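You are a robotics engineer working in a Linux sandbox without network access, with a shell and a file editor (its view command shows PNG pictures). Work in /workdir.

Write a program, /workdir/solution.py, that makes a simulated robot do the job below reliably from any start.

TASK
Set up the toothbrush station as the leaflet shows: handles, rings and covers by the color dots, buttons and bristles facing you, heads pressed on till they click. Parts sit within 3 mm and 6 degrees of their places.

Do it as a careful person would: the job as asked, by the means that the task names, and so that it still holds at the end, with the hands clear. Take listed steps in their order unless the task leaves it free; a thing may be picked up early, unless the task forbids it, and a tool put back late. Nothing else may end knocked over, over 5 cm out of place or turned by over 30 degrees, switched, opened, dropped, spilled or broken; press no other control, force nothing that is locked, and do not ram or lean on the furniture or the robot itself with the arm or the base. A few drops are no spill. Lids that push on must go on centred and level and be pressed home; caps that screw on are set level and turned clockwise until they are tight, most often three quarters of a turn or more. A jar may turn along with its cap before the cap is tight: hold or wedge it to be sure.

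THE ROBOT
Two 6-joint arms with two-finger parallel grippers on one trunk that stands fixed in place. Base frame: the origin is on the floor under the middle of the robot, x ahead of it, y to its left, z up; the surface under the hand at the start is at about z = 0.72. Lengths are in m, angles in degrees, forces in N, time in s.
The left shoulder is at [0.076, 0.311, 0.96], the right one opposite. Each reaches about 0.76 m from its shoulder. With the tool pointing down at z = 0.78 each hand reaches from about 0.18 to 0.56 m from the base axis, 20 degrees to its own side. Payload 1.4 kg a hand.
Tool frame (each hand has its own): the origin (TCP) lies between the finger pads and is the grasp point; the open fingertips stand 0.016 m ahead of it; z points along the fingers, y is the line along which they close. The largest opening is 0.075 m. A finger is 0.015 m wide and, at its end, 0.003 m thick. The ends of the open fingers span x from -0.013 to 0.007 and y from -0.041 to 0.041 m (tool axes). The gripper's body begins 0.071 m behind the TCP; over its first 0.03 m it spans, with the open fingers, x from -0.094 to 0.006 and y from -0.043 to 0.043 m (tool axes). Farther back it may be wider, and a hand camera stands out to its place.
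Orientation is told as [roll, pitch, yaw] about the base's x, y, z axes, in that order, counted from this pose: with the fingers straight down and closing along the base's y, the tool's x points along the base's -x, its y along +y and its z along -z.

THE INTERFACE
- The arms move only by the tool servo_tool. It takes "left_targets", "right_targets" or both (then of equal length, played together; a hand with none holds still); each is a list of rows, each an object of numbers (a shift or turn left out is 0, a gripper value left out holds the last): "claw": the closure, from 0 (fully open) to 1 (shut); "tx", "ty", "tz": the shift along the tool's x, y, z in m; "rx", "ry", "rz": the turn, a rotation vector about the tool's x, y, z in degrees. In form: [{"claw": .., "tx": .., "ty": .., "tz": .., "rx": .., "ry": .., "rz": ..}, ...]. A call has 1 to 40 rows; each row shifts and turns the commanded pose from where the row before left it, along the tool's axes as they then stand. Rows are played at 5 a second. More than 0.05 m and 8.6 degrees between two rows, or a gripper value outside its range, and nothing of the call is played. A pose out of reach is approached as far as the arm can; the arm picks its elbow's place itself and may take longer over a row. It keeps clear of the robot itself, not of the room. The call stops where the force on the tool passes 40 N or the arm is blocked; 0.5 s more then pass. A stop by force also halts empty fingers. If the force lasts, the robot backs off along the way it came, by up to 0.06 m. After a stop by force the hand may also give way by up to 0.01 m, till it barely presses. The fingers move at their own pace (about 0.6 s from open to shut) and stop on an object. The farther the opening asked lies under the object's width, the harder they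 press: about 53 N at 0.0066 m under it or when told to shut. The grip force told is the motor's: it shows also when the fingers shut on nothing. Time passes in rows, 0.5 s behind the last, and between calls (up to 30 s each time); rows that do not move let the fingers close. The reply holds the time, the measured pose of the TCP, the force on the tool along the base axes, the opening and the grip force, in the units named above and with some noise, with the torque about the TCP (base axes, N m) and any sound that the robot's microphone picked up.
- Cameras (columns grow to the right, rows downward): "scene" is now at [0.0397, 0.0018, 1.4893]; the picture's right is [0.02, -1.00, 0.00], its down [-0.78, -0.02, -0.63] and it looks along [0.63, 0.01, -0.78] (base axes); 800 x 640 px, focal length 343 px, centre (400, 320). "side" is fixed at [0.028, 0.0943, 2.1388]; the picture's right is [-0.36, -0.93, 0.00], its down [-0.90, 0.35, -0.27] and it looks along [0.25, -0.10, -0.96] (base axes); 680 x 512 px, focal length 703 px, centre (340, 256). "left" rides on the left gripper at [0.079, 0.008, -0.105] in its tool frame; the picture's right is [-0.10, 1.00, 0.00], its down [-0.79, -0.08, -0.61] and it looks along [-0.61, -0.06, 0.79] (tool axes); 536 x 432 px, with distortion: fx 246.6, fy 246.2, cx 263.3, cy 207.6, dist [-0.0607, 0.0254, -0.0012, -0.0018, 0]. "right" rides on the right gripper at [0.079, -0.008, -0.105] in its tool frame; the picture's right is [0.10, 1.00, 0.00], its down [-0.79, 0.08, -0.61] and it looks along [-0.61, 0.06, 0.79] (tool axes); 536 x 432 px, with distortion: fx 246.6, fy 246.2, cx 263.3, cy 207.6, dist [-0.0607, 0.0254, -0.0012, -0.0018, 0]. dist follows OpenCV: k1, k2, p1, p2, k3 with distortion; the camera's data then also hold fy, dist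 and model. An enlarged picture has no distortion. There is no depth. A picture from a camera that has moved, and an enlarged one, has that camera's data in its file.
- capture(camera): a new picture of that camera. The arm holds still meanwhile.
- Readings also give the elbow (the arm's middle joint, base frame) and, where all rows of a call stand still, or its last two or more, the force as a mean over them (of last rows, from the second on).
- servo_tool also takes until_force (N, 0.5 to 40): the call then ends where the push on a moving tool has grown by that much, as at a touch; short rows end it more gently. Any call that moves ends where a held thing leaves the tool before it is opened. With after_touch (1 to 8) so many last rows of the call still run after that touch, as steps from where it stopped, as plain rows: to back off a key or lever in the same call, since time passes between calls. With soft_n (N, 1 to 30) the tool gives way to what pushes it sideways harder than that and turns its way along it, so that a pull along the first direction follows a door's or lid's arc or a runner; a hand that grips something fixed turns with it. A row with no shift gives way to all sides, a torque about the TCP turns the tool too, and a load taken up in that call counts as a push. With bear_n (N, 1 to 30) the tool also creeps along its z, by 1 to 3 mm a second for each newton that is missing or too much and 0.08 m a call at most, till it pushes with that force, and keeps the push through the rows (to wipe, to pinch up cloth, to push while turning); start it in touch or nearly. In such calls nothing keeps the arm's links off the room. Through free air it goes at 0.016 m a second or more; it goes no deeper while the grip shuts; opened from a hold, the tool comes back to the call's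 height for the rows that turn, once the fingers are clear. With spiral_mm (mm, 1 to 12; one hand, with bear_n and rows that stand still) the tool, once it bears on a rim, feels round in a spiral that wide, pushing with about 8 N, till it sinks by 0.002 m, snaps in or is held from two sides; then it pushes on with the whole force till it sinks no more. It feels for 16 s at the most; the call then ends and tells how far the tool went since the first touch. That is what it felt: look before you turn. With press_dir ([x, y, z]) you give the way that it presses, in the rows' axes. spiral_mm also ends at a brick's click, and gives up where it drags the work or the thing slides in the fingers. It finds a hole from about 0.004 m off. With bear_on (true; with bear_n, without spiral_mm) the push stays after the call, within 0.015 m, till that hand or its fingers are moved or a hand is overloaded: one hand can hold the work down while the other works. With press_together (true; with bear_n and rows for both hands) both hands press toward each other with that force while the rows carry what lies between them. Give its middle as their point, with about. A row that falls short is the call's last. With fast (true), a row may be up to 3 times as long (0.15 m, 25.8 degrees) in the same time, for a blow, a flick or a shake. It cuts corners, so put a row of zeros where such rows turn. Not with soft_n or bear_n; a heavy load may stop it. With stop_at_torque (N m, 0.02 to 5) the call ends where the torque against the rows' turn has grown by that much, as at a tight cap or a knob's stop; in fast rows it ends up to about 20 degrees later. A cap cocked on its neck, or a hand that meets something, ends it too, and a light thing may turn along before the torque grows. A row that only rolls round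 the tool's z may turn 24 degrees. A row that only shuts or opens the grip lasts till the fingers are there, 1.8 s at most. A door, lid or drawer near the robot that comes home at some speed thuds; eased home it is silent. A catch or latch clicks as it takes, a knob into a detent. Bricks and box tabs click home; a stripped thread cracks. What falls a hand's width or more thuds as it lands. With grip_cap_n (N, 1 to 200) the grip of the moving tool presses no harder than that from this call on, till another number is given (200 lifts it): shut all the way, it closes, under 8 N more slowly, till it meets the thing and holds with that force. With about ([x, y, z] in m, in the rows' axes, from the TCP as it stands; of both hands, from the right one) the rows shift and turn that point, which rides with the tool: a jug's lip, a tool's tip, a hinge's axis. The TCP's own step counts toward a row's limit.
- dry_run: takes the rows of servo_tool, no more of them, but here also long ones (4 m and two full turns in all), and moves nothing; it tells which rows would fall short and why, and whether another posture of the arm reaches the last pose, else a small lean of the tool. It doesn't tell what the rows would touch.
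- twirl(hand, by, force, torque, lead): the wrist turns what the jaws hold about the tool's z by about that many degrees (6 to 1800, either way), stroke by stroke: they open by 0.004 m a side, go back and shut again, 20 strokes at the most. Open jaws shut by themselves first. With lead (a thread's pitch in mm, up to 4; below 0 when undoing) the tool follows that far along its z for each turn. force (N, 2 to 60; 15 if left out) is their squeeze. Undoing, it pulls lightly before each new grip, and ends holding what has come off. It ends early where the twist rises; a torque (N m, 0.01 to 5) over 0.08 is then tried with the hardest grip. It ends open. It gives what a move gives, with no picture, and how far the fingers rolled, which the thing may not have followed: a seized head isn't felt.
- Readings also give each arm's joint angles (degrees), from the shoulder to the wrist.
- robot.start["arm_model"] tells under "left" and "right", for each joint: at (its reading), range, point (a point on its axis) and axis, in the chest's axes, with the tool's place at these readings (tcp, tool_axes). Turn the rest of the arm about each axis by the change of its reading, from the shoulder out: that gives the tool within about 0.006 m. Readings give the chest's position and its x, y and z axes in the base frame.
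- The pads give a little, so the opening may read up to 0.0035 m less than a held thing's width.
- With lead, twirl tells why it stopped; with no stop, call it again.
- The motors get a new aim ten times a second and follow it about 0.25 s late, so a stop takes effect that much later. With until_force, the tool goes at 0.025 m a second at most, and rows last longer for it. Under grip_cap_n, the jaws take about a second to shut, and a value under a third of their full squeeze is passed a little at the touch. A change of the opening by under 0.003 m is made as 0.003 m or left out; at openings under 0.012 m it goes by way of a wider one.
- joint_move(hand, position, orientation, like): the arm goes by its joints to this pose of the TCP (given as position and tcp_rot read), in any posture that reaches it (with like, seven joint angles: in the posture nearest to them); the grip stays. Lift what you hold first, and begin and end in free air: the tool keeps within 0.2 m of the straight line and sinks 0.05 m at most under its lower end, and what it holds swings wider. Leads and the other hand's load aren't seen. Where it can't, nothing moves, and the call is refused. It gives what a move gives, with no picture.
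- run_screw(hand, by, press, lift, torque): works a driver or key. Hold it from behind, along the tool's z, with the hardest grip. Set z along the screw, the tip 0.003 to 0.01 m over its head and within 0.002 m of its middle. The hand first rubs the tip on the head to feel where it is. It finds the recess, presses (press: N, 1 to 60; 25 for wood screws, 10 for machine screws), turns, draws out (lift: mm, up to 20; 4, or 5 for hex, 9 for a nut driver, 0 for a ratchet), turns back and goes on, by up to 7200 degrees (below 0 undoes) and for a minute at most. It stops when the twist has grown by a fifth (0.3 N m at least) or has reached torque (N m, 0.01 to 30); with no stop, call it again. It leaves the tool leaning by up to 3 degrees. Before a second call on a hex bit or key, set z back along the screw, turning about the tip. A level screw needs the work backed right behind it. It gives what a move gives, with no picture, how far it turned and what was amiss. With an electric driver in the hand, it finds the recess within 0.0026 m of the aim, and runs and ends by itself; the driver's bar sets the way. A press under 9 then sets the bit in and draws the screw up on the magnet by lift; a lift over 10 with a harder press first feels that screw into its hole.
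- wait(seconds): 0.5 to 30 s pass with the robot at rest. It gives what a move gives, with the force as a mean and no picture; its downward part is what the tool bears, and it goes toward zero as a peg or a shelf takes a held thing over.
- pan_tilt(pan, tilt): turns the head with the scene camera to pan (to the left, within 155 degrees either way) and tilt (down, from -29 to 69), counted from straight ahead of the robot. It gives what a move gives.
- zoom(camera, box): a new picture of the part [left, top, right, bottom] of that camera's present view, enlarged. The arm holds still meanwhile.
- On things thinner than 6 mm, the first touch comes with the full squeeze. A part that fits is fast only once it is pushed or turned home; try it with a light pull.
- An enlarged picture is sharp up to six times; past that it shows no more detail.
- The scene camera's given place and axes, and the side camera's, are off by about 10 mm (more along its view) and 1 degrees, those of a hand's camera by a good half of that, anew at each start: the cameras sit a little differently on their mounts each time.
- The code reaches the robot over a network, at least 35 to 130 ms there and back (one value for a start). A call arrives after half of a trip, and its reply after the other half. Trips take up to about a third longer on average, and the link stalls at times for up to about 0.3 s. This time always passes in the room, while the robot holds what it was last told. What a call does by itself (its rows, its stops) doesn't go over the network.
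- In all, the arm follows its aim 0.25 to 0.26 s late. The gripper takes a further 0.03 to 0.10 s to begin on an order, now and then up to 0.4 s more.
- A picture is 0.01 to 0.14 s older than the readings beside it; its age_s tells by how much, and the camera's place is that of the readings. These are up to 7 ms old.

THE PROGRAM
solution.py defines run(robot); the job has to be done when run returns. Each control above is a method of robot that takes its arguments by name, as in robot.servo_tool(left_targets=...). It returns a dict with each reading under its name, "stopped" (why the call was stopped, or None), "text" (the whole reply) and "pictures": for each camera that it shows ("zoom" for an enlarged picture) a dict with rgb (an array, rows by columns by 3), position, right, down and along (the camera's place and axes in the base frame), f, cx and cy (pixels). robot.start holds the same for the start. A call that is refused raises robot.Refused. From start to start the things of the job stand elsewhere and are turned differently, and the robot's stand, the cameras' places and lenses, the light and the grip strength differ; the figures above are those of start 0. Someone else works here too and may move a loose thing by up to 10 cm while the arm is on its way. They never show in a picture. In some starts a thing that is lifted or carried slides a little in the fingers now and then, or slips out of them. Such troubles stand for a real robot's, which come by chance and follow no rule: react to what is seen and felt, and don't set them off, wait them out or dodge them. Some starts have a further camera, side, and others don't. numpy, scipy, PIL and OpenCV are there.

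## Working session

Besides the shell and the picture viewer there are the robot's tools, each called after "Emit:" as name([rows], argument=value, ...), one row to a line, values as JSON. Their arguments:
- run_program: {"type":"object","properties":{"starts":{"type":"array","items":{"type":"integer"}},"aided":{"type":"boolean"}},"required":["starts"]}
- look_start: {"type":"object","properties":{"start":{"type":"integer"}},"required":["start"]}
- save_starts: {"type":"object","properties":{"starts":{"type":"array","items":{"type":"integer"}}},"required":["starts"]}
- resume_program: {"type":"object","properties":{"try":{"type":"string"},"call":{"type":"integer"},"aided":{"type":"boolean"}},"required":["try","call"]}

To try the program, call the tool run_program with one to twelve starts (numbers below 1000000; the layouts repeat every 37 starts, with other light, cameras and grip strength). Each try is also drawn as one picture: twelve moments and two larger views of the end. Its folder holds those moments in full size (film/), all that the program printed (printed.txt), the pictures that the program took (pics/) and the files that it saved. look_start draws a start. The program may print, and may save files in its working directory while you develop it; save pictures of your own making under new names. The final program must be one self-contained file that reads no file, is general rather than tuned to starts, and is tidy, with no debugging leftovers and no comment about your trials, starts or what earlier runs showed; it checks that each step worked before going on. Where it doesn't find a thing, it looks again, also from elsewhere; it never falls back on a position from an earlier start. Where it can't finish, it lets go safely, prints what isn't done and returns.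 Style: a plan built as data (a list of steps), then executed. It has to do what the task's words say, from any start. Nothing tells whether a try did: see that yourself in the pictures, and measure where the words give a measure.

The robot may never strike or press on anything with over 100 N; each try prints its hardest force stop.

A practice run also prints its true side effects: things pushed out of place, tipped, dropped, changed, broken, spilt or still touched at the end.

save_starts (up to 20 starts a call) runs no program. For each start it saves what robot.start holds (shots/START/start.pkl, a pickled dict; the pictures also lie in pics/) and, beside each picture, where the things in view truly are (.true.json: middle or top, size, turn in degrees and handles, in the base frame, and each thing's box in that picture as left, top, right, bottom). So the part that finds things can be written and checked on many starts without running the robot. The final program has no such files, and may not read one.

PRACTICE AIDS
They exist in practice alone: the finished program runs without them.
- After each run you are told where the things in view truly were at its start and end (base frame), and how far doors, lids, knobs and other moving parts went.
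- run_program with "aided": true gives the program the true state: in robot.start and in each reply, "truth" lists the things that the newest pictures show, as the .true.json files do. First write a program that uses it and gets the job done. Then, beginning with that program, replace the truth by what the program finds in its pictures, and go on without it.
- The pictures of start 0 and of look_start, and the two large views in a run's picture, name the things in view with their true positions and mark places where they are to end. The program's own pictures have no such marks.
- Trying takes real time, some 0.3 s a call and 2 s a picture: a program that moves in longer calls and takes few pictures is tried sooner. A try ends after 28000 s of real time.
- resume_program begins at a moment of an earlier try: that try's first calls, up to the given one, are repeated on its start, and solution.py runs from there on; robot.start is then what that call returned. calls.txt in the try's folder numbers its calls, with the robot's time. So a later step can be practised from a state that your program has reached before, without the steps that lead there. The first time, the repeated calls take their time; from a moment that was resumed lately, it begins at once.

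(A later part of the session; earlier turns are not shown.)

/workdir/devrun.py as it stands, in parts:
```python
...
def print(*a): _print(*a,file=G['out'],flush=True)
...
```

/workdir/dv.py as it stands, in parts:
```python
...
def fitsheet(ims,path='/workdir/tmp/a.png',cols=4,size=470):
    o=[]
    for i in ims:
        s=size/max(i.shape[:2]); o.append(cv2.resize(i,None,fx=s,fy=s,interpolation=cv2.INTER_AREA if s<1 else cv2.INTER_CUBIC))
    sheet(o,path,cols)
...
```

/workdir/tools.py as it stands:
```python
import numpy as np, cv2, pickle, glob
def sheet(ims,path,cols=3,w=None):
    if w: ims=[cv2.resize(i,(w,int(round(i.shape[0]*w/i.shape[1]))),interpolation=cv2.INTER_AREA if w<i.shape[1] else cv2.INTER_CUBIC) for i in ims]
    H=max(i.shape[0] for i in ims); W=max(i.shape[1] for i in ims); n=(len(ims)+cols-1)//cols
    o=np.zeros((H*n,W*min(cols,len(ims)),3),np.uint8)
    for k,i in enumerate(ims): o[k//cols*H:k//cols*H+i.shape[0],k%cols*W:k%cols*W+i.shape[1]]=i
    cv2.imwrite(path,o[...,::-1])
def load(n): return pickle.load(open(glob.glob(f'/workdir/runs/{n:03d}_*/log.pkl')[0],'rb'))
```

Emit:
run_program(starts=[26,27,28,29,30,31])

```text
start 26: the program ran to its end; ended at 1115 s after 888 calls; force stops 0; side effects: none; picture: runs/029_start26/film.png
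truly, at the start (base frame, m): blue toothbrush handle middle [0.4, -0.244, 0.745], turned -90.0 degrees; blue name ring middle [0.579, 0.21, 0.743], turned -90.0 degrees; blue bristle cover middle [0.599, -0.341, 0.747], turned -178.0 degrees; green toothbrush handle middle [0.401, 0.371, 0.745], turned -90.0 degrees; green name ring middle [0.579, -0.202, 0.743], turned -90.0 degrees; green bristle cover middle [0.517, 0.325, 0.747], turned -90.0 degrees; pink toothbrush handle middle [0.401, 0.306, 0.745], turned -90.0 degrees; pink name ring middle [0.579, -0.15, 0.743], turned -90.0 degrees; pink bristle cover middle [0.588, 0.417, 0.747], turned -160.0 degrees; yellow toothbrush handle middle [0.4, -0.311, 0.745], turned -90.0 degrees; yellow name ring middle [0.579, 0.262, 0.743], turned -90.0 degrees; yellow bristle cover middle [0.542, -0.246, 0.747], turned -93.0 degrees; small toothpaste tube middle [0.412, 0.232, 0.781], turned -130.0 degrees; purple floss case middle [0.579, 0.131, 0.757], turned -125.0 degrees; red sand timer middle [0.542, -0.024, 0.767], turned 12.0 degrees; teal rinse cup middle [0.543, 0.068, 0.756], turned -141.0 degrees
truly, at the end (base frame, m): blue toothbrush handle middle [0.437, 0.123, 0.813], turned -89.0 degrees; blue name ring middle [0.438, 0.123, 0.865], turned -54.0 degrees; blue bristle cover middle [0.436, 0.123, 0.923], turned -147.0 degrees; green toothbrush handle middle [0.437, 0.061, 0.813], turned -90.0 degrees; green name ring middle [0.437, 0.06, 0.865], turned -60.0 degrees; green bristle cover middle [0.437, 0.061, 0.923], turned -134.0 degrees; pink toothbrush handle middle [0.437, -0.001, 0.813], turned -90.0 degrees; pink name ring middle [0.437, -0.001, 0.865], turned -91.0 degrees; pink bristle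 cover middle [0.437, -0.001, 0.922], turned 123.0 degrees; yellow toothbrush handle middle [0.437, -0.063, 0.813], turned -90.0 degrees; yellow name ring middle [0.437, -0.063, 0.865], turned -91.0 degrees; yellow bristle cover middle [0.437, -0.062, 0.922], turned -63.0 degrees; small toothpaste tube middle [0.371, 0.125, 0.789], turned -90.0 degrees; purple floss case middle [0.37, 0.061, 0.765], turned -90.0 degrees; red sand timer middle [0.371, -0.004, 0.775], turned -48.0 degrees; teal rinse cup middle [0.37, -0.063, 0.764], turned -81.0 degrees
The station is set up.

start 27: the program ran to its end; ended at 1211 s after 976 calls; force stops 0; side effects: none; picture: runs/029_start27/film.png
truly, at the start (base frame, m): blue toothbrush handle middle [0.4, -0.344, 0.745], turned -90.0 degrees; blue name ring middle [0.579, 0.11, 0.743], turned -90.0 degrees; blue bristle cover middle [0.588, -0.426, 0.747], turned -31.0 degrees; green toothbrush handle middle [0.401, 0.271, 0.745], turned -90.0 degrees; green name ring middle [0.579, -0.302, 0.743], turned -90.0 degrees; green bristle cover middle [0.517, 0.225, 0.747], turned -90.0 degrees; pink toothbrush handle middle [0.401, 0.206, 0.745], turned -90.0 degrees; pink name ring middle [0.579, -0.25, 0.743], turned -90.0 degrees; pink bristle cover middle [0.533, 0.344, 0.735], turned -92.0 degrees; yellow toothbrush handle middle [0.4, -0.411, 0.745], turned -90.0 degrees; yellow name ring middle [0.579, 0.162, 0.743], turned -90.0 degrees; yellow bristle cover middle [0.558, -0.351, 0.747], turned 31.0 degrees; small toothpaste tube middle [0.314, 0.136, 0.781], turned 100.0 degrees; purple floss case middle [0.503, 0.021, 0.757], turned -76.0 degrees; red sand timer middle [0.437, -0.238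, 0.767], turned 142.0 degrees; teal rinse cup middle [0.527, -0.043, 0.756], turned -71.0 degrees
truly, at the end (base frame, m): blue toothbrush handle middle [0.437, 0.023, 0.813], turned -90.0 degrees; blue name ring middle [0.437, 0.023, 0.865], turned -119.0 degrees; blue bristle cover middle [0.437, 0.024, 0.922], turned 44.0 degrees; green toothbrush handle middle [0.437, -0.039, 0.813], turned -90.0 degrees; green name ring middle [0.437, -0.039, 0.865], turned -60.0 degrees; green bristle cover middle [0.437, -0.04, 0.922], turned -136.0 degrees; pink toothbrush handle middle [0.437, -0.102, 0.813], turned -89.0 degrees; pink name ring middle [0.437, -0.101, 0.865], turned -90.0 degrees; pink bristle cover middle [0.438, -0.102, 0.923], turned 162.0 degrees; yellow toothbrush handle middle [0.437, -0.163, 0.813], turned -90.0 degrees; yellow name ring middle [0.437, -0.163, 0.865], turned -64.0 degrees; yellow bristle cover middle [0.437, -0.163, 0.923], turned 76.0 degrees; small toothpaste tube middle [0.372, 0.025, 0.789], turned 90.0 degrees; purple floss case middle [0.37, -0.039, 0.765], turned -90.0 degrees; red sand timer middle [0.371, -0.104, 0.775], turned 143.0 degrees; teal rinse cup middle [0.37, -0.163, 0.764], turned -146.0 degrees
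The station is set up.

start 28: the program ran to its end; ended at 1548 s after 1377 calls; force stops 0; side effects: none; picture: runs/029_start28/film.png
truly, at the start (base frame, m): blue toothbrush handle middle [0.45, -0.344, 0.745], turned -90.0 degrees; blue name ring middle [0.629, 0.11, 0.743], turned -90.0 degrees; blue bristle cover middle [0.651, -0.44, 0.747], turned 89.0 degrees; green toothbrush handle middle [0.451, 0.271, 0.745], turned -90.0 degrees; green name ring middle [0.629, -0.302, 0.743], turned -90.0 degrees; green bristle cover middle [0.575, 0.229, 0.747], turned 20.0 degrees; pink toothbrush handle middle [0.451, 0.206, 0.745], turned -90.0 degrees; pink name ring middle [0.629, -0.25, 0.743], turned -90.0 degrees; pink bristle cover middle [0.544, 0.351, 0.733], turned 11.0 degrees; yellow toothbrush handle middle [0.45, -0.411, 0.745], turned -90.0 degrees; yellow name ring middle [0.629, 0.162, 0.743], turned -90.0 degrees; yellow bristle cover middle [0.567, -0.365, 0.747], turned -90.0 degrees; small toothpaste tube middle [0.467, 0.097, 0.781], turned 149.0 degrees; purple floss case middle [0.577, 0.047, 0.757], turned 46.0 degrees; red sand timer middle [0.429, -0.251, 0.767], turned -116.0 degrees; teal rinse cup middle [0.6, -0.117, 0.756], turned -94.0 degrees
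truly, at the end (base frame, m): blue toothbrush handle middle [0.487, 0.023, 0.813], turned -90.0 degrees; blue name ring middle [0.487, 0.022, 0.865], turned -134.0 degrees; blue bristle cover middle [0.488, 0.023, 0.922], turned 136.0 degrees; green toothbrush handle middle [0.487, -0.039, 0.813], turned -92.0 degrees; green name ring middle [0.486, -0.039, 0.865], turned -57.0 degrees; green bristle cover middle [0.486, -0.039, 0.923], turned 2.0 degrees; pink toothbrush handle middle [0.487, -0.101, 0.813], turned -92.0 degrees; pink name ring middle [0.487, -0.101, 0.865], turned -93.0 degrees; pink bristle cover middle [0.487, -0.102, 0.923], turned -97.0 degrees; yellow toothbrush handle middle [0.487, -0.164, 0.813], turned -89.0 degrees; yellow name ring middle [0.487, -0.164, 0.865], turned -53.0 degrees; yellow bristle cover middle [0.487, -0.164, 0.923], turned -67.0 degrees; small toothpaste tube middle [0.421, 0.025, 0.789], turned -89.0 degrees; purple floss case middle [0.421, -0.04, 0.765], turned 90.0 degrees; red sand timer middle [0.421, -0.104, 0.775], turned -131.0 degrees; teal rinse cup middle [0.421, -0.163, 0.764], turned -153.0 degrees
d.
Working on the left hand: the yellow ring can't be put anywhere as it is held.
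Working on the left hand: the yellow ring can't be put anywhere as it is held.
Working on the floss: the yellow ring can't be put anywhere as it is held.
Working on the floss: the yellow ring can't be put anywhere as it is held.
Working on the floss: the yellow ring can't be put anywhere as it is held.
Working on the floss: the yellow ring can't be put anywhere as it is held.
Working on the floss: the yellow ring can't be put anywhere as it is held.
Working on the floss: the yellow ring can't be put anywhere as it is held.
Working on the floss: the yellow ring can't be put anywhere as it is held.
Working on the tube: the yellow ring can't be put anywhere as it is held.
Working on the tube: the yellow ring can't be put anywhere as it is held.
Working on the tube: the yellow ring can't be put anywhere as it is held.
Working on the tube: the yellow ring can't be put anywhere as it is held.
Working on the tube: the yellow ring can't be put anywhere as it is held.
Working on the tube: the yellow ring can't be put anywhere as it is held.
Working on the tube: the yellow ring can't be put anywhere as it is held.
Working on the cup: the yellow ring can't be put anywhere as it is held.
Working on the cup: the yellow ring can't be put anywhere as it is held.
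Working on the cup: the yellow ring can't be put anywhere as it is held.
Working on the cup: the yellow ring can't be put anywhere as it is held.
Working on the cup: the yellow ring can't be put anywhere as it is held.
Working on the cup: the yellow ring can't be put anywhere as it is held.
Working on the cup: the yellow ring can't be put anywhere as it is held.
Working on the timer: the yellow ring can't be put anywhere as it is held.
Working on the timer: the yellow ring can't be put anywhere as it is held.
Working on the timer: the yellow ring can't be put anywhere as it is held.
Working on the timer: the yellow ring can't be put anywhere as it is held.
Working on the timer: the yellow ring can't be put anywhere as it is held.
Working on the timer: the yellow ring can't be put anywhere as it is held.
Working on the timer: the yellow ring can't be put anywhere as it is held.
Working on the left hand: the yellow ring can't be put anywhere as it is held.
Working on the left hand: the yellow ring can't be put anywhere as it is held.
Working on the left hand: the yellow ring can't be put anywhere as it is held.
The station is set up.

start 29: the program ran to its end; ended at 1128 s after 940 calls; force stops 0; side effects: none; picture: runs/029_start29/film.png
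truly, at the start (base frame, m): blue toothbrush handle middle [0.35, -0.294, 0.745], turned -90.0 degrees; blue name ring middle [0.529, 0.16, 0.743], turned -90.0 degrees; blue bristle cover middle [0.547, -0.359, 0.747], turned 20.0 degrees; green toothbrush handle middle [0.351, 0.321, 0.745], turned -90.0 degrees; green name ring middle [0.529, -0.252, 0.743], turned -90.0 degrees; green bristle cover middle [0.456, 0.299, 0.747], turned 127.0 degrees; pink toothbrush handle middle [0.351, 0.256, 0.745], turned -90.0 degrees; pink name ring middle [0.529, -0.2, 0.743], turned -90.0 degrees; pink bristle cover middle [0.539, 0.369, 0.747], turned -144.0 degrees; yellow toothbrush handle middle [0.35, -0.361, 0.745], turned -90.0 degrees; yellow name ring middle [0.529, 0.212, 0.743], turned -90.0 degrees; yellow bristle cover middle [0.456, -0.308, 0.747], turned -173.0 degrees; small toothpaste tube middle [0.552, 0.27, 0.781], turned -63.0 degrees; purple floss case middle [0.529, -0.112, 0.757], turned -103.0 degrees; red sand timer middle [0.357, -0.238, 0.767], turned -171.0 degrees; teal rinse cup middle [0.479, -0.108, 0.756], turned -94.0 degrees
truly, at the end (base frame, m): blue toothbrush handle middle [0.387, 0.073, 0.813], turned -89.0 degrees; blue name ring middle [0.387, 0.073, 0.865], turned -105.0 degrees; blue bristle cover middle [0.387, 0.075, 0.922], turned 35.0 degrees; green toothbrush handle middle [0.387, 0.01, 0.813], turned -90.0 degrees; green name ring middle [0.387, 0.011, 0.865], turned -27.0 degrees; green bristle cover middle [0.388, 0.011, 0.922], turned 52.0 degrees; pink toothbrush handle middle [0.387, -0.051, 0.813], turned -90.0 degrees; pink name ring middle [0.387, -0.05, 0.865], turned -62.0 degrees; pink bristle cover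 middle [0.387, -0.051, 0.923], turned 139.0 degrees; yellow toothbrush handle middle [0.387, -0.114, 0.813], turned -88.0 degrees; yellow name ring middle [0.387, -0.114, 0.865], turned 127.0 degrees; yellow bristle cover middle [0.388, -0.114, 0.923], turned -126.0 degrees; small toothpaste tube middle [0.322, 0.075, 0.789], turned -92.0 degrees; purple floss case middle [0.321, 0.01, 0.765], turned -90.0 degrees; red sand timer middle [0.321, -0.055, 0.775], turned -171.0 degrees; teal rinse cup middle [0.321, -0.113, 0.764], turned -108.0 degrees
Working on the blue cover: the blue cover has moved.
The station is set up.

start 30: the program ran to its end; ended at 1239 s after 1032 calls; force stops 0; side effects: none; picture: runs/029_start30/film.png
truly, at the start (base frame, m): blue toothbrush handle middle [0.4, -0.244, 0.745], turned -90.0 degrees; blue name ring middle [0.579, 0.21, 0.743], turned -90.0 degrees; blue bristle cover middle [0.604, -0.282, 0.747], turned 62.0 degrees; green toothbrush handle middle [0.401, 0.371, 0.745], turned -90.0 degrees; green name ring middle [0.579, -0.202, 0.743], turned -90.0 degrees; green bristle cover middle [0.517, 0.325, 0.747], turned -90.0 degrees; pink toothbrush handle middle [0.401, 0.306, 0.745], turned -90.0 degrees; pink name ring middle [0.579, -0.15, 0.743], turned -90.0 degrees; pink bristle cover middle [0.591, 0.367, 0.747], turned 66.0 degrees; yellow toothbrush handle middle [0.4, -0.311, 0.745], turned -90.0 degrees; yellow name ring middle [0.579, 0.262, 0.743], turned -90.0 degrees; yellow bristle cover middle [0.55, -0.256, 0.747], turned 93.0 degrees; small toothpaste tube middle [0.373, 0.241, 0.781], turned -116.0 degrees; purple floss case middle [0.51, 0.119, 0.757], turned 119.0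 degrees; red sand timer middle [0.503, -0.105, 0.767], turned 65.0 degrees; teal rinse cup middle [0.517, -0.016, 0.756], turned 17.0 degrees
truly, at the end (base frame, m): blue toothbrush handle middle [0.436, 0.123, 0.813], turned -90.0 degrees; blue name ring middle [0.437, 0.122, 0.865], turned -106.0 degrees; blue bristle cover middle [0.437, 0.124, 0.922], turned 137.0 degrees; green toothbrush handle middle [0.437, 0.06, 0.813], turned -92.0 degrees; green name ring middle [0.437, 0.061, 0.865], turned -95.0 degrees; green bristle cover middle [0.437, 0.06, 0.923], turned -152.0 degrees; pink toothbrush handle middle [0.437, -0.002, 0.813], turned -89.0 degrees; pink name ring middle [0.437, -0.001, 0.865], turned -45.0 degrees; pink bristle cover middle [0.438, -0.001, 0.923], turned 6.0 degrees; yellow toothbrush handle middle [0.436, -0.063, 0.813], turned -90.0 degrees; yellow name ring middle [0.436, -0.063, 0.865], turned -117.0 degrees; yellow bristle cover middle [0.437, -0.063, 0.922], turned 137.0 degrees; small toothpaste tube middle [0.371, 0.125, 0.789], turned -89.0 degrees; purple floss case middle [0.371, 0.061, 0.765], turned -90.0 degrees; red sand timer middle [0.371, -0.004, 0.775], turned 36.0 degrees; teal rinse cup middle [0.371, -0.063, 0.764], turned -43.0 degrees
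The station is set up.

start 31: the program ran to its end; ended at 1406 s after 1078 calls; force stops 0; side effects: none; picture: runs/029_start31/film.png
truly, at the start (base frame, m): blue toothbrush handle middle [0.35, -0.244, 0.745], turned -90.0 degrees; blue name ring middle [0.529, 0.21, 0.743], turned -90.0 degrees; blue bristle cover middle [0.537, -0.29, 0.747], turned 174.0 degrees; green toothbrush handle middle [0.351, 0.371, 0.745], turned -90.0 degrees; green name ring middle [0.529, -0.202, 0.743], turned -90.0 degrees; green bristle cover middle [0.461, 0.353, 0.747], turned 96.0 degrees; pink toothbrush handle middle [0.351, 0.306, 0.745], turned -90.0 degrees; pink name ring middle [0.529, -0.15, 0.743], turned -90.0 degrees; pink bristle cover middle [0.507, 0.427, 0.747], turned 29.0 degrees; yellow toothbrush handle middle [0.35, -0.311, 0.745], turned -90.0 degrees; yellow name ring middle [0.529, 0.262, 0.743], turned -90.0 degrees; yellow bristle cover middle [0.467, -0.265, 0.747], turned -90.0 degrees; small toothpaste tube middle [0.364, 0.25, 0.781], turned -12.0 degrees; purple floss case middle [0.58, 0.011, 0.745], turned -90.0 degrees; red sand timer middle [0.582, 0.067, 0.756], turned 21.0 degrees; teal rinse cup middle [0.519, 0.145, 0.756], turned 94.0 degrees
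truly, at the end (base frame, m): blue toothbrush handle middle [0.387, 0.123, 0.813], turned -90.0 degrees; blue name ring middle [0.387, 0.123, 0.865], turned -86.0 degrees; blue bristle cover middle [0.388, 0.123, 0.922], turned -116.0 degrees; green toothbrush handle middle [0.387, 0.061, 0.813], turned -90.0 degrees; green name ring middle [0.386, 0.061, 0.865], turned -35.0 degrees; green bristle cover middle [0.387, 0.06, 0.923], turned 21.0 degrees; pink toothbrush handle middle [0.387, -0.002, 0.813], turned -89.0 degrees; pink name ring middle [0.387, -0.002, 0.865], turned -32.0 degrees; pink bristle cover middle [0.387, -0.001, 0.922], turned -46.0 degrees; yellow toothbrush handle middle [0.387, -0.062, 0.813], turned -86.0 degrees; yellow name ring middle [0.387, -0.062, 0.865], turned -137.0 degrees; yellow bristle cover middle [0.388, -0.062, 0.923], turned -42.0 degrees; small toothpaste tube middle [0.32, 0.125, 0.789], turned -90.0 degrees; purple floss case middle [0.32, 0.061, 0.765], turned 90.0 degrees; red sand timer middle [0.321, -0.005, 0.775], turned -128.0 degrees; teal rinse cup middle [0.321, -0.063, 0.764], turned 79.0 degrees
The station is set up.
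```

```bash
cd /workdir; ls runs/029_start28 runs/029_start28/film; uniq -c runs/029_start28/printed.txt | cut -c1-170; for s in 26 27 29 30 31; do echo == $s; cat runs/029_start$s/printed.txt; done
```

```text
runs/029_start28:
calls.txt
film
film.png
pics
printed.txt
solution.py

runs/029_start28/film:
00_0s.png
01_58s.png
02_98s.png
03_160s.png
04_249s.png
05_383s.png
06_526s.png
07_721s.png
08_892s.png
09_1099s.png
10_1288s.png
11_1548s.png
      2 Working on the yellow ring: the yellow ring doesn't go in.
      5 Working on the yellow ring: the yellow ring can't be put anywhere as it is held.
      7 Working on the blue ring: the yellow ring can't be put anywhere as it is held.
      7 Working on the pink ring: the yellow ring can't be put anywhere as it is held.
      7 Working on the green head: the yellow ring can't be put anywhere as it is held.
      9 Working on the left hand: the yellow ring can't be put anywhere as it is held.
      7 Working on the floss: the yellow ring can't be put anywhere as it is held.
      7 Working on the tube: the yellow ring can't be put anywhere as it is held.
      7 Working on the cup: the yellow ring can't be put anywhere as it is held.
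      7 Working on the timer: the yellow ring can't be put anywhere as it is held.
      3 Working on the left hand: the yellow ring can't be put anywhere as it is held.
      1 The station is set up.
== 26
The station is set up.
== 27
The station is set up.
== 29
Working on the blue cover: the blue cover has moved.
The station is set up.
== 30
The station is set up.
== 31
The station is set up.
```

View /workdir/runs/029_start28/film.png

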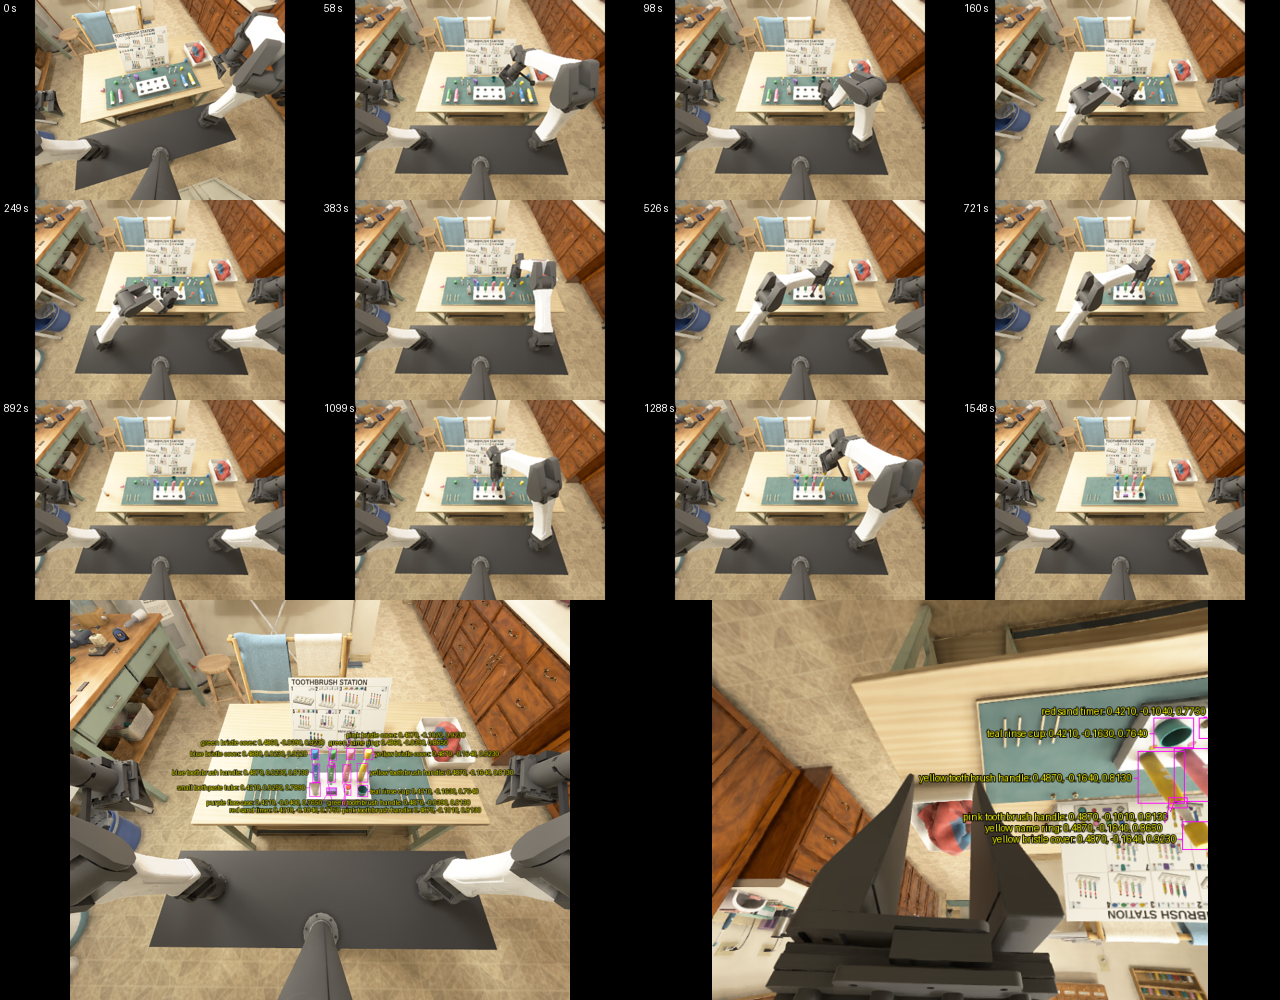

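```bash
cd /workdir; wc -l runs/029_start28/calls.txt; ls runs/029_start28/pics | wc -l; ls runs/029_start28/pics | sed -n '1,6p;$p'; awk 'NR>=395 && NR<=420' runs/029_start28/calls.txt | cut -c1-200; echo ...;  awk 'NR>=655 && NR<=700' runs/029_start28/calls.txt | cut -c1-160
```

```text
1377 runs/029_start28/calls.txt
1022
000_left.json
000_left.png
000_right.json
000_right.png
000_scene.json
000_scene.png
998_zoom.png
395 462.8 s zoom
396 462.9 s zoom
397 464.2 s servo_tool
398 465.3 s servo_tool
399 465.4 s zoom
400 465.4 s zoom
401 466.7 s servo_tool
402 466.8 s zoom
403 466.8 s zoom
404 468.5 s servo_tool
405 470.1 s servo_tool
406 471.6 s servo_tool
407 471.7 s zoom
408 471.7 s zoom
409 473.6 s servo_tool
410 474.4 s joint_move
411 475.5 s servo_tool
412 476.7 s servo_tool
413 477.8 s servo_tool
414 479.0 s servo_tool
415 479.0 s zoom
416 479.1 s zoom
417 480.4 s servo_tool
418 481.5 s servo_tool
419 481.6 s zoom
420 481.6 s zoom
...
655 710.1 s servo_tool
656 711.2 s servo_tool
657 712.2 s servo_tool
658 713.2 s servo_tool
659 714.2 s servo_tool
660 714.3 s zoom
661 714.4 s zoom
662 714.5 s zoom
663 714.5 s zoom
664 720.9 s servo_tool
665 721.6 s joint_move
666 721.7 s zoom
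667 721.7 s zoom
668 723.2 s servo_tool
669 724.3 s servo_tool
670 725.5 s servo_tool
671 731.5 s servo_tool
672 732.2 s joint_move
673 733.4 s servo_tool
674 734.6 s servo_tool
675 735.7 s servo_tool
676 736.9 s servo_tool
677 738.1 s servo_tool
678 738.3 s zoom
679 738.3 s zoom
680 739.6 s servo_tool
681 740.8 s servo_tool
682 740.8 s zoom
683 740.9 s zoom
684 742.1 s servo_tool
685 742.2 s zoom
686 742.2 s zoom
687 743.9 s servo_tool
688 744.0 s zoom
689 744.0 s zoom
690 745.1 s servo_tool
691 746.1 s servo_tool
692 747.0 s servo_tool
693 749.4 s servo_tool
694 749.5 s zoom
695 749.5 s zoom
696 749.7 s zoom
697 749.7 s zoom
698 751.8 s servo_tool
699 757.2 s servo_tool
700 758.0 s joint_move
```

```bash
cd /workdir; ls runs/029_start28/pics | grep png | sed 's/_.*//' | sort -n | awk '$1>=380 && $1<=700' | tr '\n' ' '; python - <<'EOF'
import cv2,glob,numpy as np,os
from dv import fitsheet
ns=[402,403,407,408,419,420,660,661,662,663,688,689]
ims=[]
for n in ns:
    f=f'runs/029_start28/pics/{n:03d}_zoom.png'
    if os.path.exists(f):
        i=np.ascontiguousarray(cv2.imread(f)[...,::-1]); cv2.putText(i,str(n),(4,24),0,.8,(255,255,0),2); ims.append(i)
print(len(ims)); fitsheet(ims,cols=4,size=420)
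EOF
```

```text
380 381 383 384 389 390 391 392 398 399 403 410 413 414 426 427 429 430 435 436 439 440 442 443 447 448 456 457 460 461 465 466 471 472 476 477 479 480 485 486 490 491 493 494 498 499 508 509 511 512 517 518 523 524 528 529 532 533 537 538 544 545 549 550 554 555 560 561 565 566 570 571 577 578 580 581 586 587 591 592 595 596 598 599 603 604 637 638 639 640 646 647 651 665 666 667 668 673 674 675 676 1
```

View /workdir/tmp/a.png

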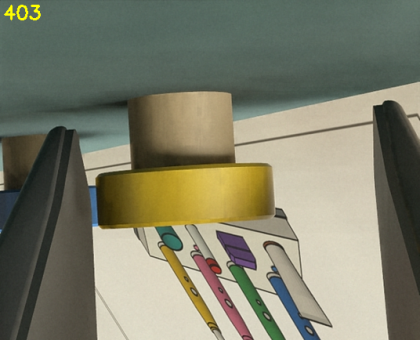

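```bash
cd /workdir; python - <<'EOF'
import cv2,glob,numpy as np,os
from dv import fitsheet
ns=[410,413,414,426,427,429,430,435,436,439,440,442,443,447,448,598,599,603,604,637]
ims=[]
for n in ns:
    f=glob.glob(f'runs/029_start28/pics/{n:03d}_*.png')[0]
    i=np.ascontiguousarray(cv2.imread(f)[...,::-1]); cv2.putText(i,str(n),(4,24),0,.8,(255,255,0),2); ims.append(i)
print(len(ims)); fitsheet(ims,cols=5,size=360)
EOF
```

```text
20
```

View /workdir/tmp/a.png

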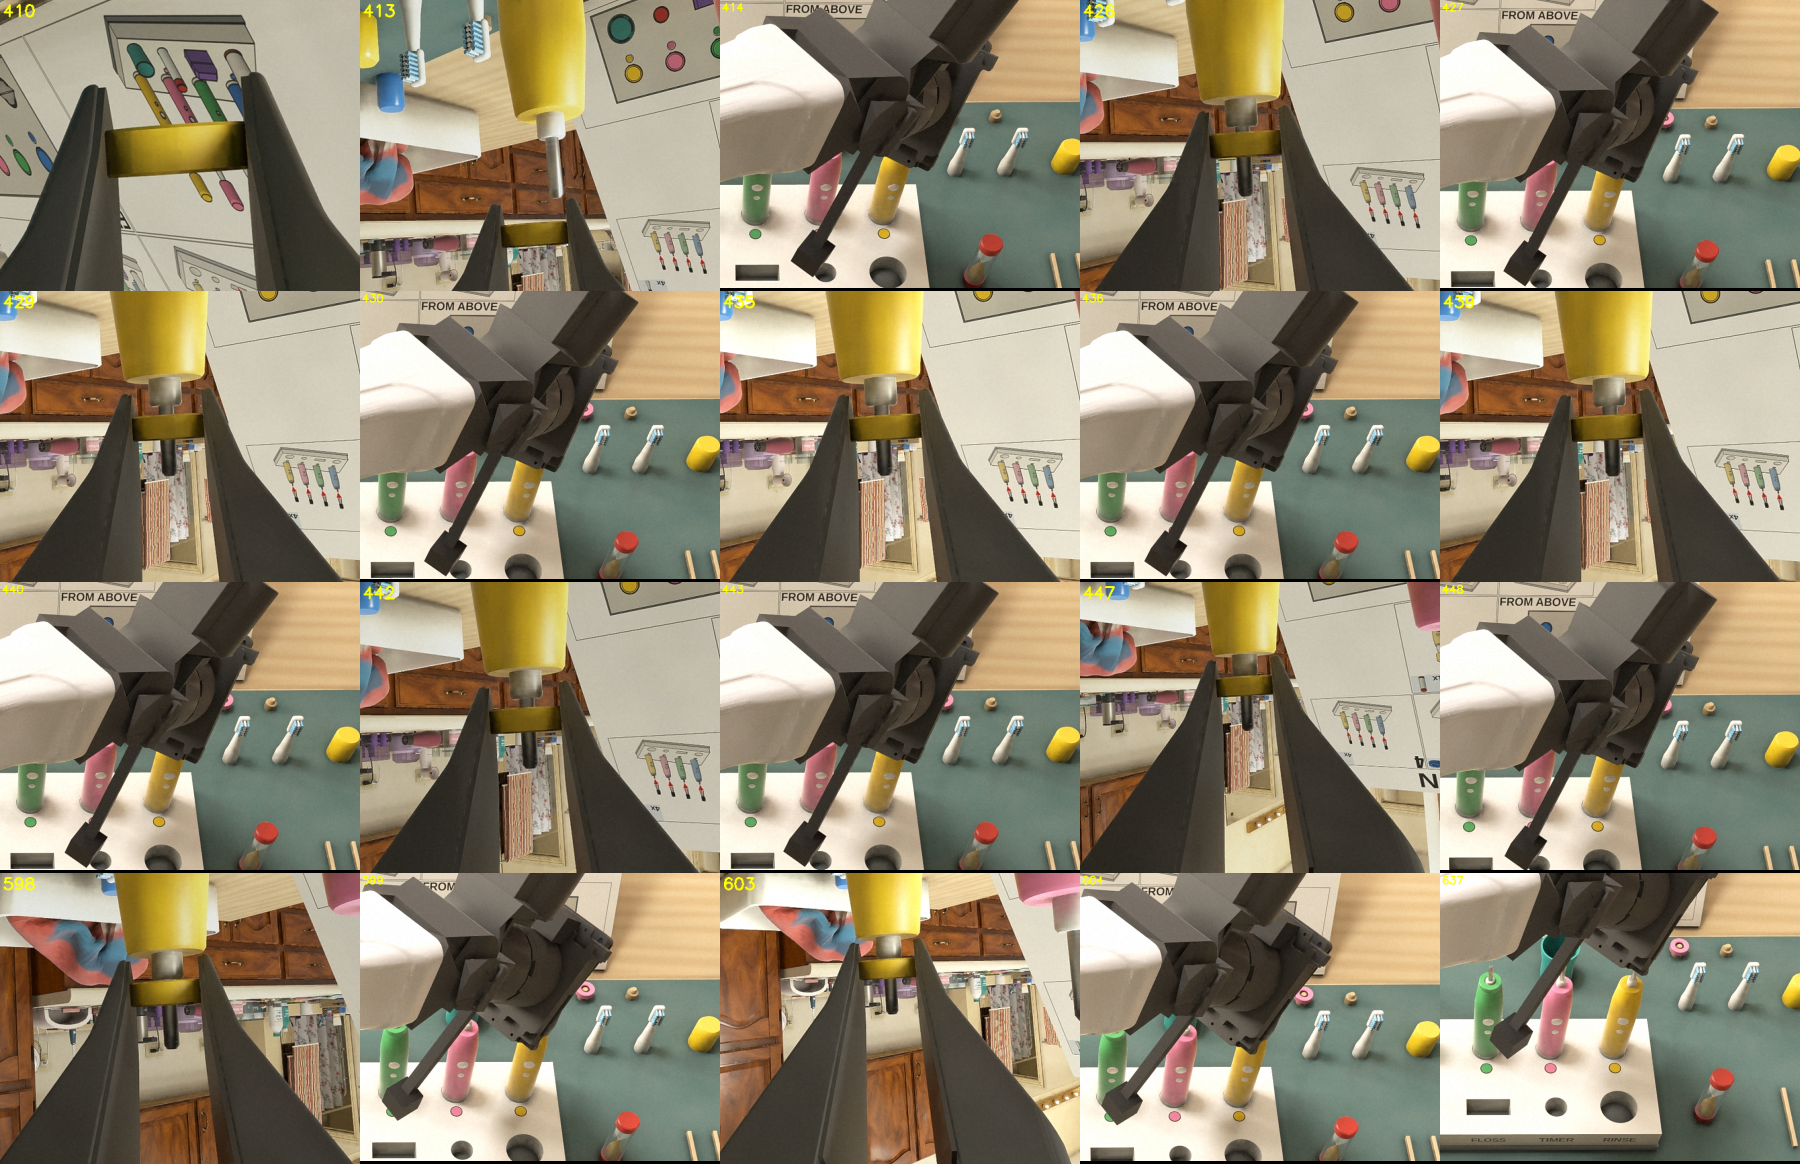

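```bash
cd /workdir; cat tmp/fl.py; python -W ignore tmp/fl.py ring 024 026 027 028 | cut -c1-220 | tr '\n' ' ' | sed 's/02[0-9]_start/\n&/g' | sed 's/  */ /g; s/ side-\?[0-9]*//g; s/ y-\?[0-9.]*)/)/g' | cut -c1-330
```

```text
import sys,glob,re,numpy as np
sort=sys.argv[1]; rows=[]
for d in sorted(sum([glob.glob(f'/workdir/runs/{p}*') for p in sys.argv[2:]],[])):
    try: L=open(d+'/log.txt').read().split('\n')
    except OSError: continue
    out=[];fresh=False
    for l in L:
        k=re.search(r'GRASP (?:\w+ )?'+sort+r' (\w+) cost \S+ pitch (\S+) side (\S+) z (\S+)',l)
        if k: g=k.groups()
        k=re.search(r'put (?:\w+ )?'+sort+r' \S+ home \[.*\] (\S+)',l)
        if k: h=float(k.group(1)); out.append(f'\n   {g[0][0]} p{g[1]} side{(float(g[2])+h+180)%360-180:.0f}:')
        if re.search('lined up (?:\w+ )?'+sort,l): fresh=True
        k=re.search(r'lowered (?:\w+ )?'+sort+r' \[(.*)\]',l)
        if k and fresh:
            fresh=False; v=np.array(k.group(1).split(),float); c,s=np.cos(np.radians(h)),np.sin(np.radians(h))
            out.append('%s(%.1f,%.1f,%.1f y%.1f)'%('IN' if v[2]<-1 else 'x',c*v[0]-s*v[1],s*v[0]+c*v[1],v[2],v[5]))
    if out: print(d[-11:],' '.join(out).lstrip('\n'))

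024_start10 r p40: IN(-0.5,-0.5,-3.4) r p10: IN(-0.3,-0.3,-1.7) r p10: IN(-1.1,-0.7,-2.8) l p10: IN(-0.1,0.4,-1.8) 
024_start12 r p30: IN(-0.2,-0.4,-4.2) l p10: IN(-1.0,0.8,-4.2) r p20: IN(-0.5,-0.5,-1.6) l p10: IN(-0.3,-0.1,-4.1) 
024_start13 r p30: IN(-0.4,-0.1,-2.6) l p50: IN(1.1,-0.3,-1.4) r p30: IN(-0.2,-0.4,-2.7) l p40: IN(-0.4,0.2,-3.7) 
024_start14 l p20: IN(-0.2,-0.1,-2.8) r p40: IN(-0.1,0.3,-1.8) l p20: IN(-1.0,0.3,-2.4) r p40: x(0.1,0.5,1.1) x(0.6,0.6,1.1) x(1.0,0.3,1.1) r p40: x(0.6,-0.2,-1.0) /
024_start5 r p20: IN(-0.2,-0.4,-4.1) l p20: IN(-0.1,-0.3,-1.5) l p10: IN(-0.4,-0.0,-2.8) r p20: IN(0.3,0.1,-1.8) /
024_start8 r p20: IN(-0.5,-0.1,-3.5) l p30: IN(-0.4,0.4,-5.9) l p20: IN(-0.4,0.7,-2.8) r p20: IN(-0.7,-0.2,-3.7) 
026_start15 l p20: IN(-0.7,0.8,-3.8) r p10: IN(-0.3,-0.3,-1.6) l p10: IN(-0.5,0.4,-2.7) r p10: IN(-0.8,-0.2,-5.3) 
026_start16 r p10: IN(-0.3,-0.4,-1.9) l p30: x(0.1,-0.6,-0.4) x(-0.4,-0.5,-0.3) x(0.1,-0.1,-0.1) IN(-0.4,-0.0,-1.8) r p10: IN(0.2,-0.3,-1.7) l p10: IN(-0.0,0.2,-2.3) 
026_start17 l p30: IN(0.1,0.1,-2.7) r p10: IN(-0.9,-0.9,-5.6) l p10: IN(-1.4,0.9,-5.2) r p10: IN(-0.0,0.1,-2.6) 
026_start18 l p30: IN(0.1,0.6,-4.2) r p20: IN(-0.1,0.2,-2.8) l p30: IN(0.1,0.2,-1.1) r p20: IN(-1.2,-0.8,-6.1) 
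026_start19 l p30: IN(-0.3,0.1,-2.4) r p20: IN(-0.1,-0.3,-3.0) l p20: IN(-0.4,0.2,-3.9) r p20: IN(-0.6,-0.4,-3.1) 
026_start50 r p30: IN(-0.6,-0.6,-2.5) l p50: x(1.4,-1.0,-0.8) r p30: x(0.3,0.1,-0.6) l p40: IN(-0.5,0.2,-2.9) 
027_start20 l p10: IN(-0.2,0.6,-2.5) r p30: IN(-0.2,-0.6,-3.3) l p10: IN(-0.7,0.2,-2.5) r p20: IN(-0.3,-0.3,-3.7) 
027_start21 l p30: IN(-0.0,0.1,-2.9) r p20: IN(-0.2,-0.2,-3.3) l p20: IN(-0.7,0.3,-2.8) r p20: IN(-0.1,0.0,-1.7) 
027_start22 r p20: IN(-0.2,-0.1,-1.6) l p30: IN(-0.2,0.5,-1.9) l p20: IN(-0.6,0.2,-2.4) r p20: IN(0.0,0.3,-2.0) 
027_start23 l p30: IN(-0.5,0.6,-4.6) r p20: IN(-0.1,0.4,-1.9) r p20: IN(-0.1,-0.1,-2.2) l p20: IN(-0.6,-0.4,-4.4) 
027_start25 l p30: IN(0.2,-0.8,-1.6) r p20: IN(-0.6,0.4,-3.3) l p20: IN(-0.4,0.3,-2.7) r p20: IN(-0.3,-0.1,-3.3) 
028_start24 l p20: IN(0.0,0.1,-2.0) r p30: IN(-0.4,-0.3,-2.8) l p20: IN(-0.5,0.2,-3.0) r p30: IN(-0.7,-0.4,-3.7) 
028_start41 l p30: IN(-0.7,0.6,-4.7) r p20: IN(-0.2,0.1,-2.3) l p30: IN(-0.4,-0.2,-1.1) r p20: IN(-0.7,-0.6,-4.1) 
028_start44 r p10: IN(-0.7,-0.5,-5.4) l p30: IN(-0.6,1.6,-3.3) r p10: IN(-0.1,-0.5,-2.8) l p20: IN(-0.9,0.4,-3.0) 
028_start55 r p20: IN(-0.6,-0.6,-4.1) l p30: IN(0.0,0.1,-1.8) l p30: IN(0.6,-0.1,-1.5) r p20: IN(-0.9,-0.5,-3.9) 
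028_start60 r p20: IN(-0.0,-0.1,-3.4) l p30: IN(0.1,0.4,-3.3) r p20: IN(-0.4,-0.4,-3.3) l p20: IN(-0.7,0.6,-4.2) 
028_start62 r p20: IN(-0.6,-0.4,-4.4) l p30: IN(-0.4,0.8,-5.1) l p20: IN(-0.8,0.4,-4.3) r p20: IN(-1.0,-0.6,-3.5) 
```

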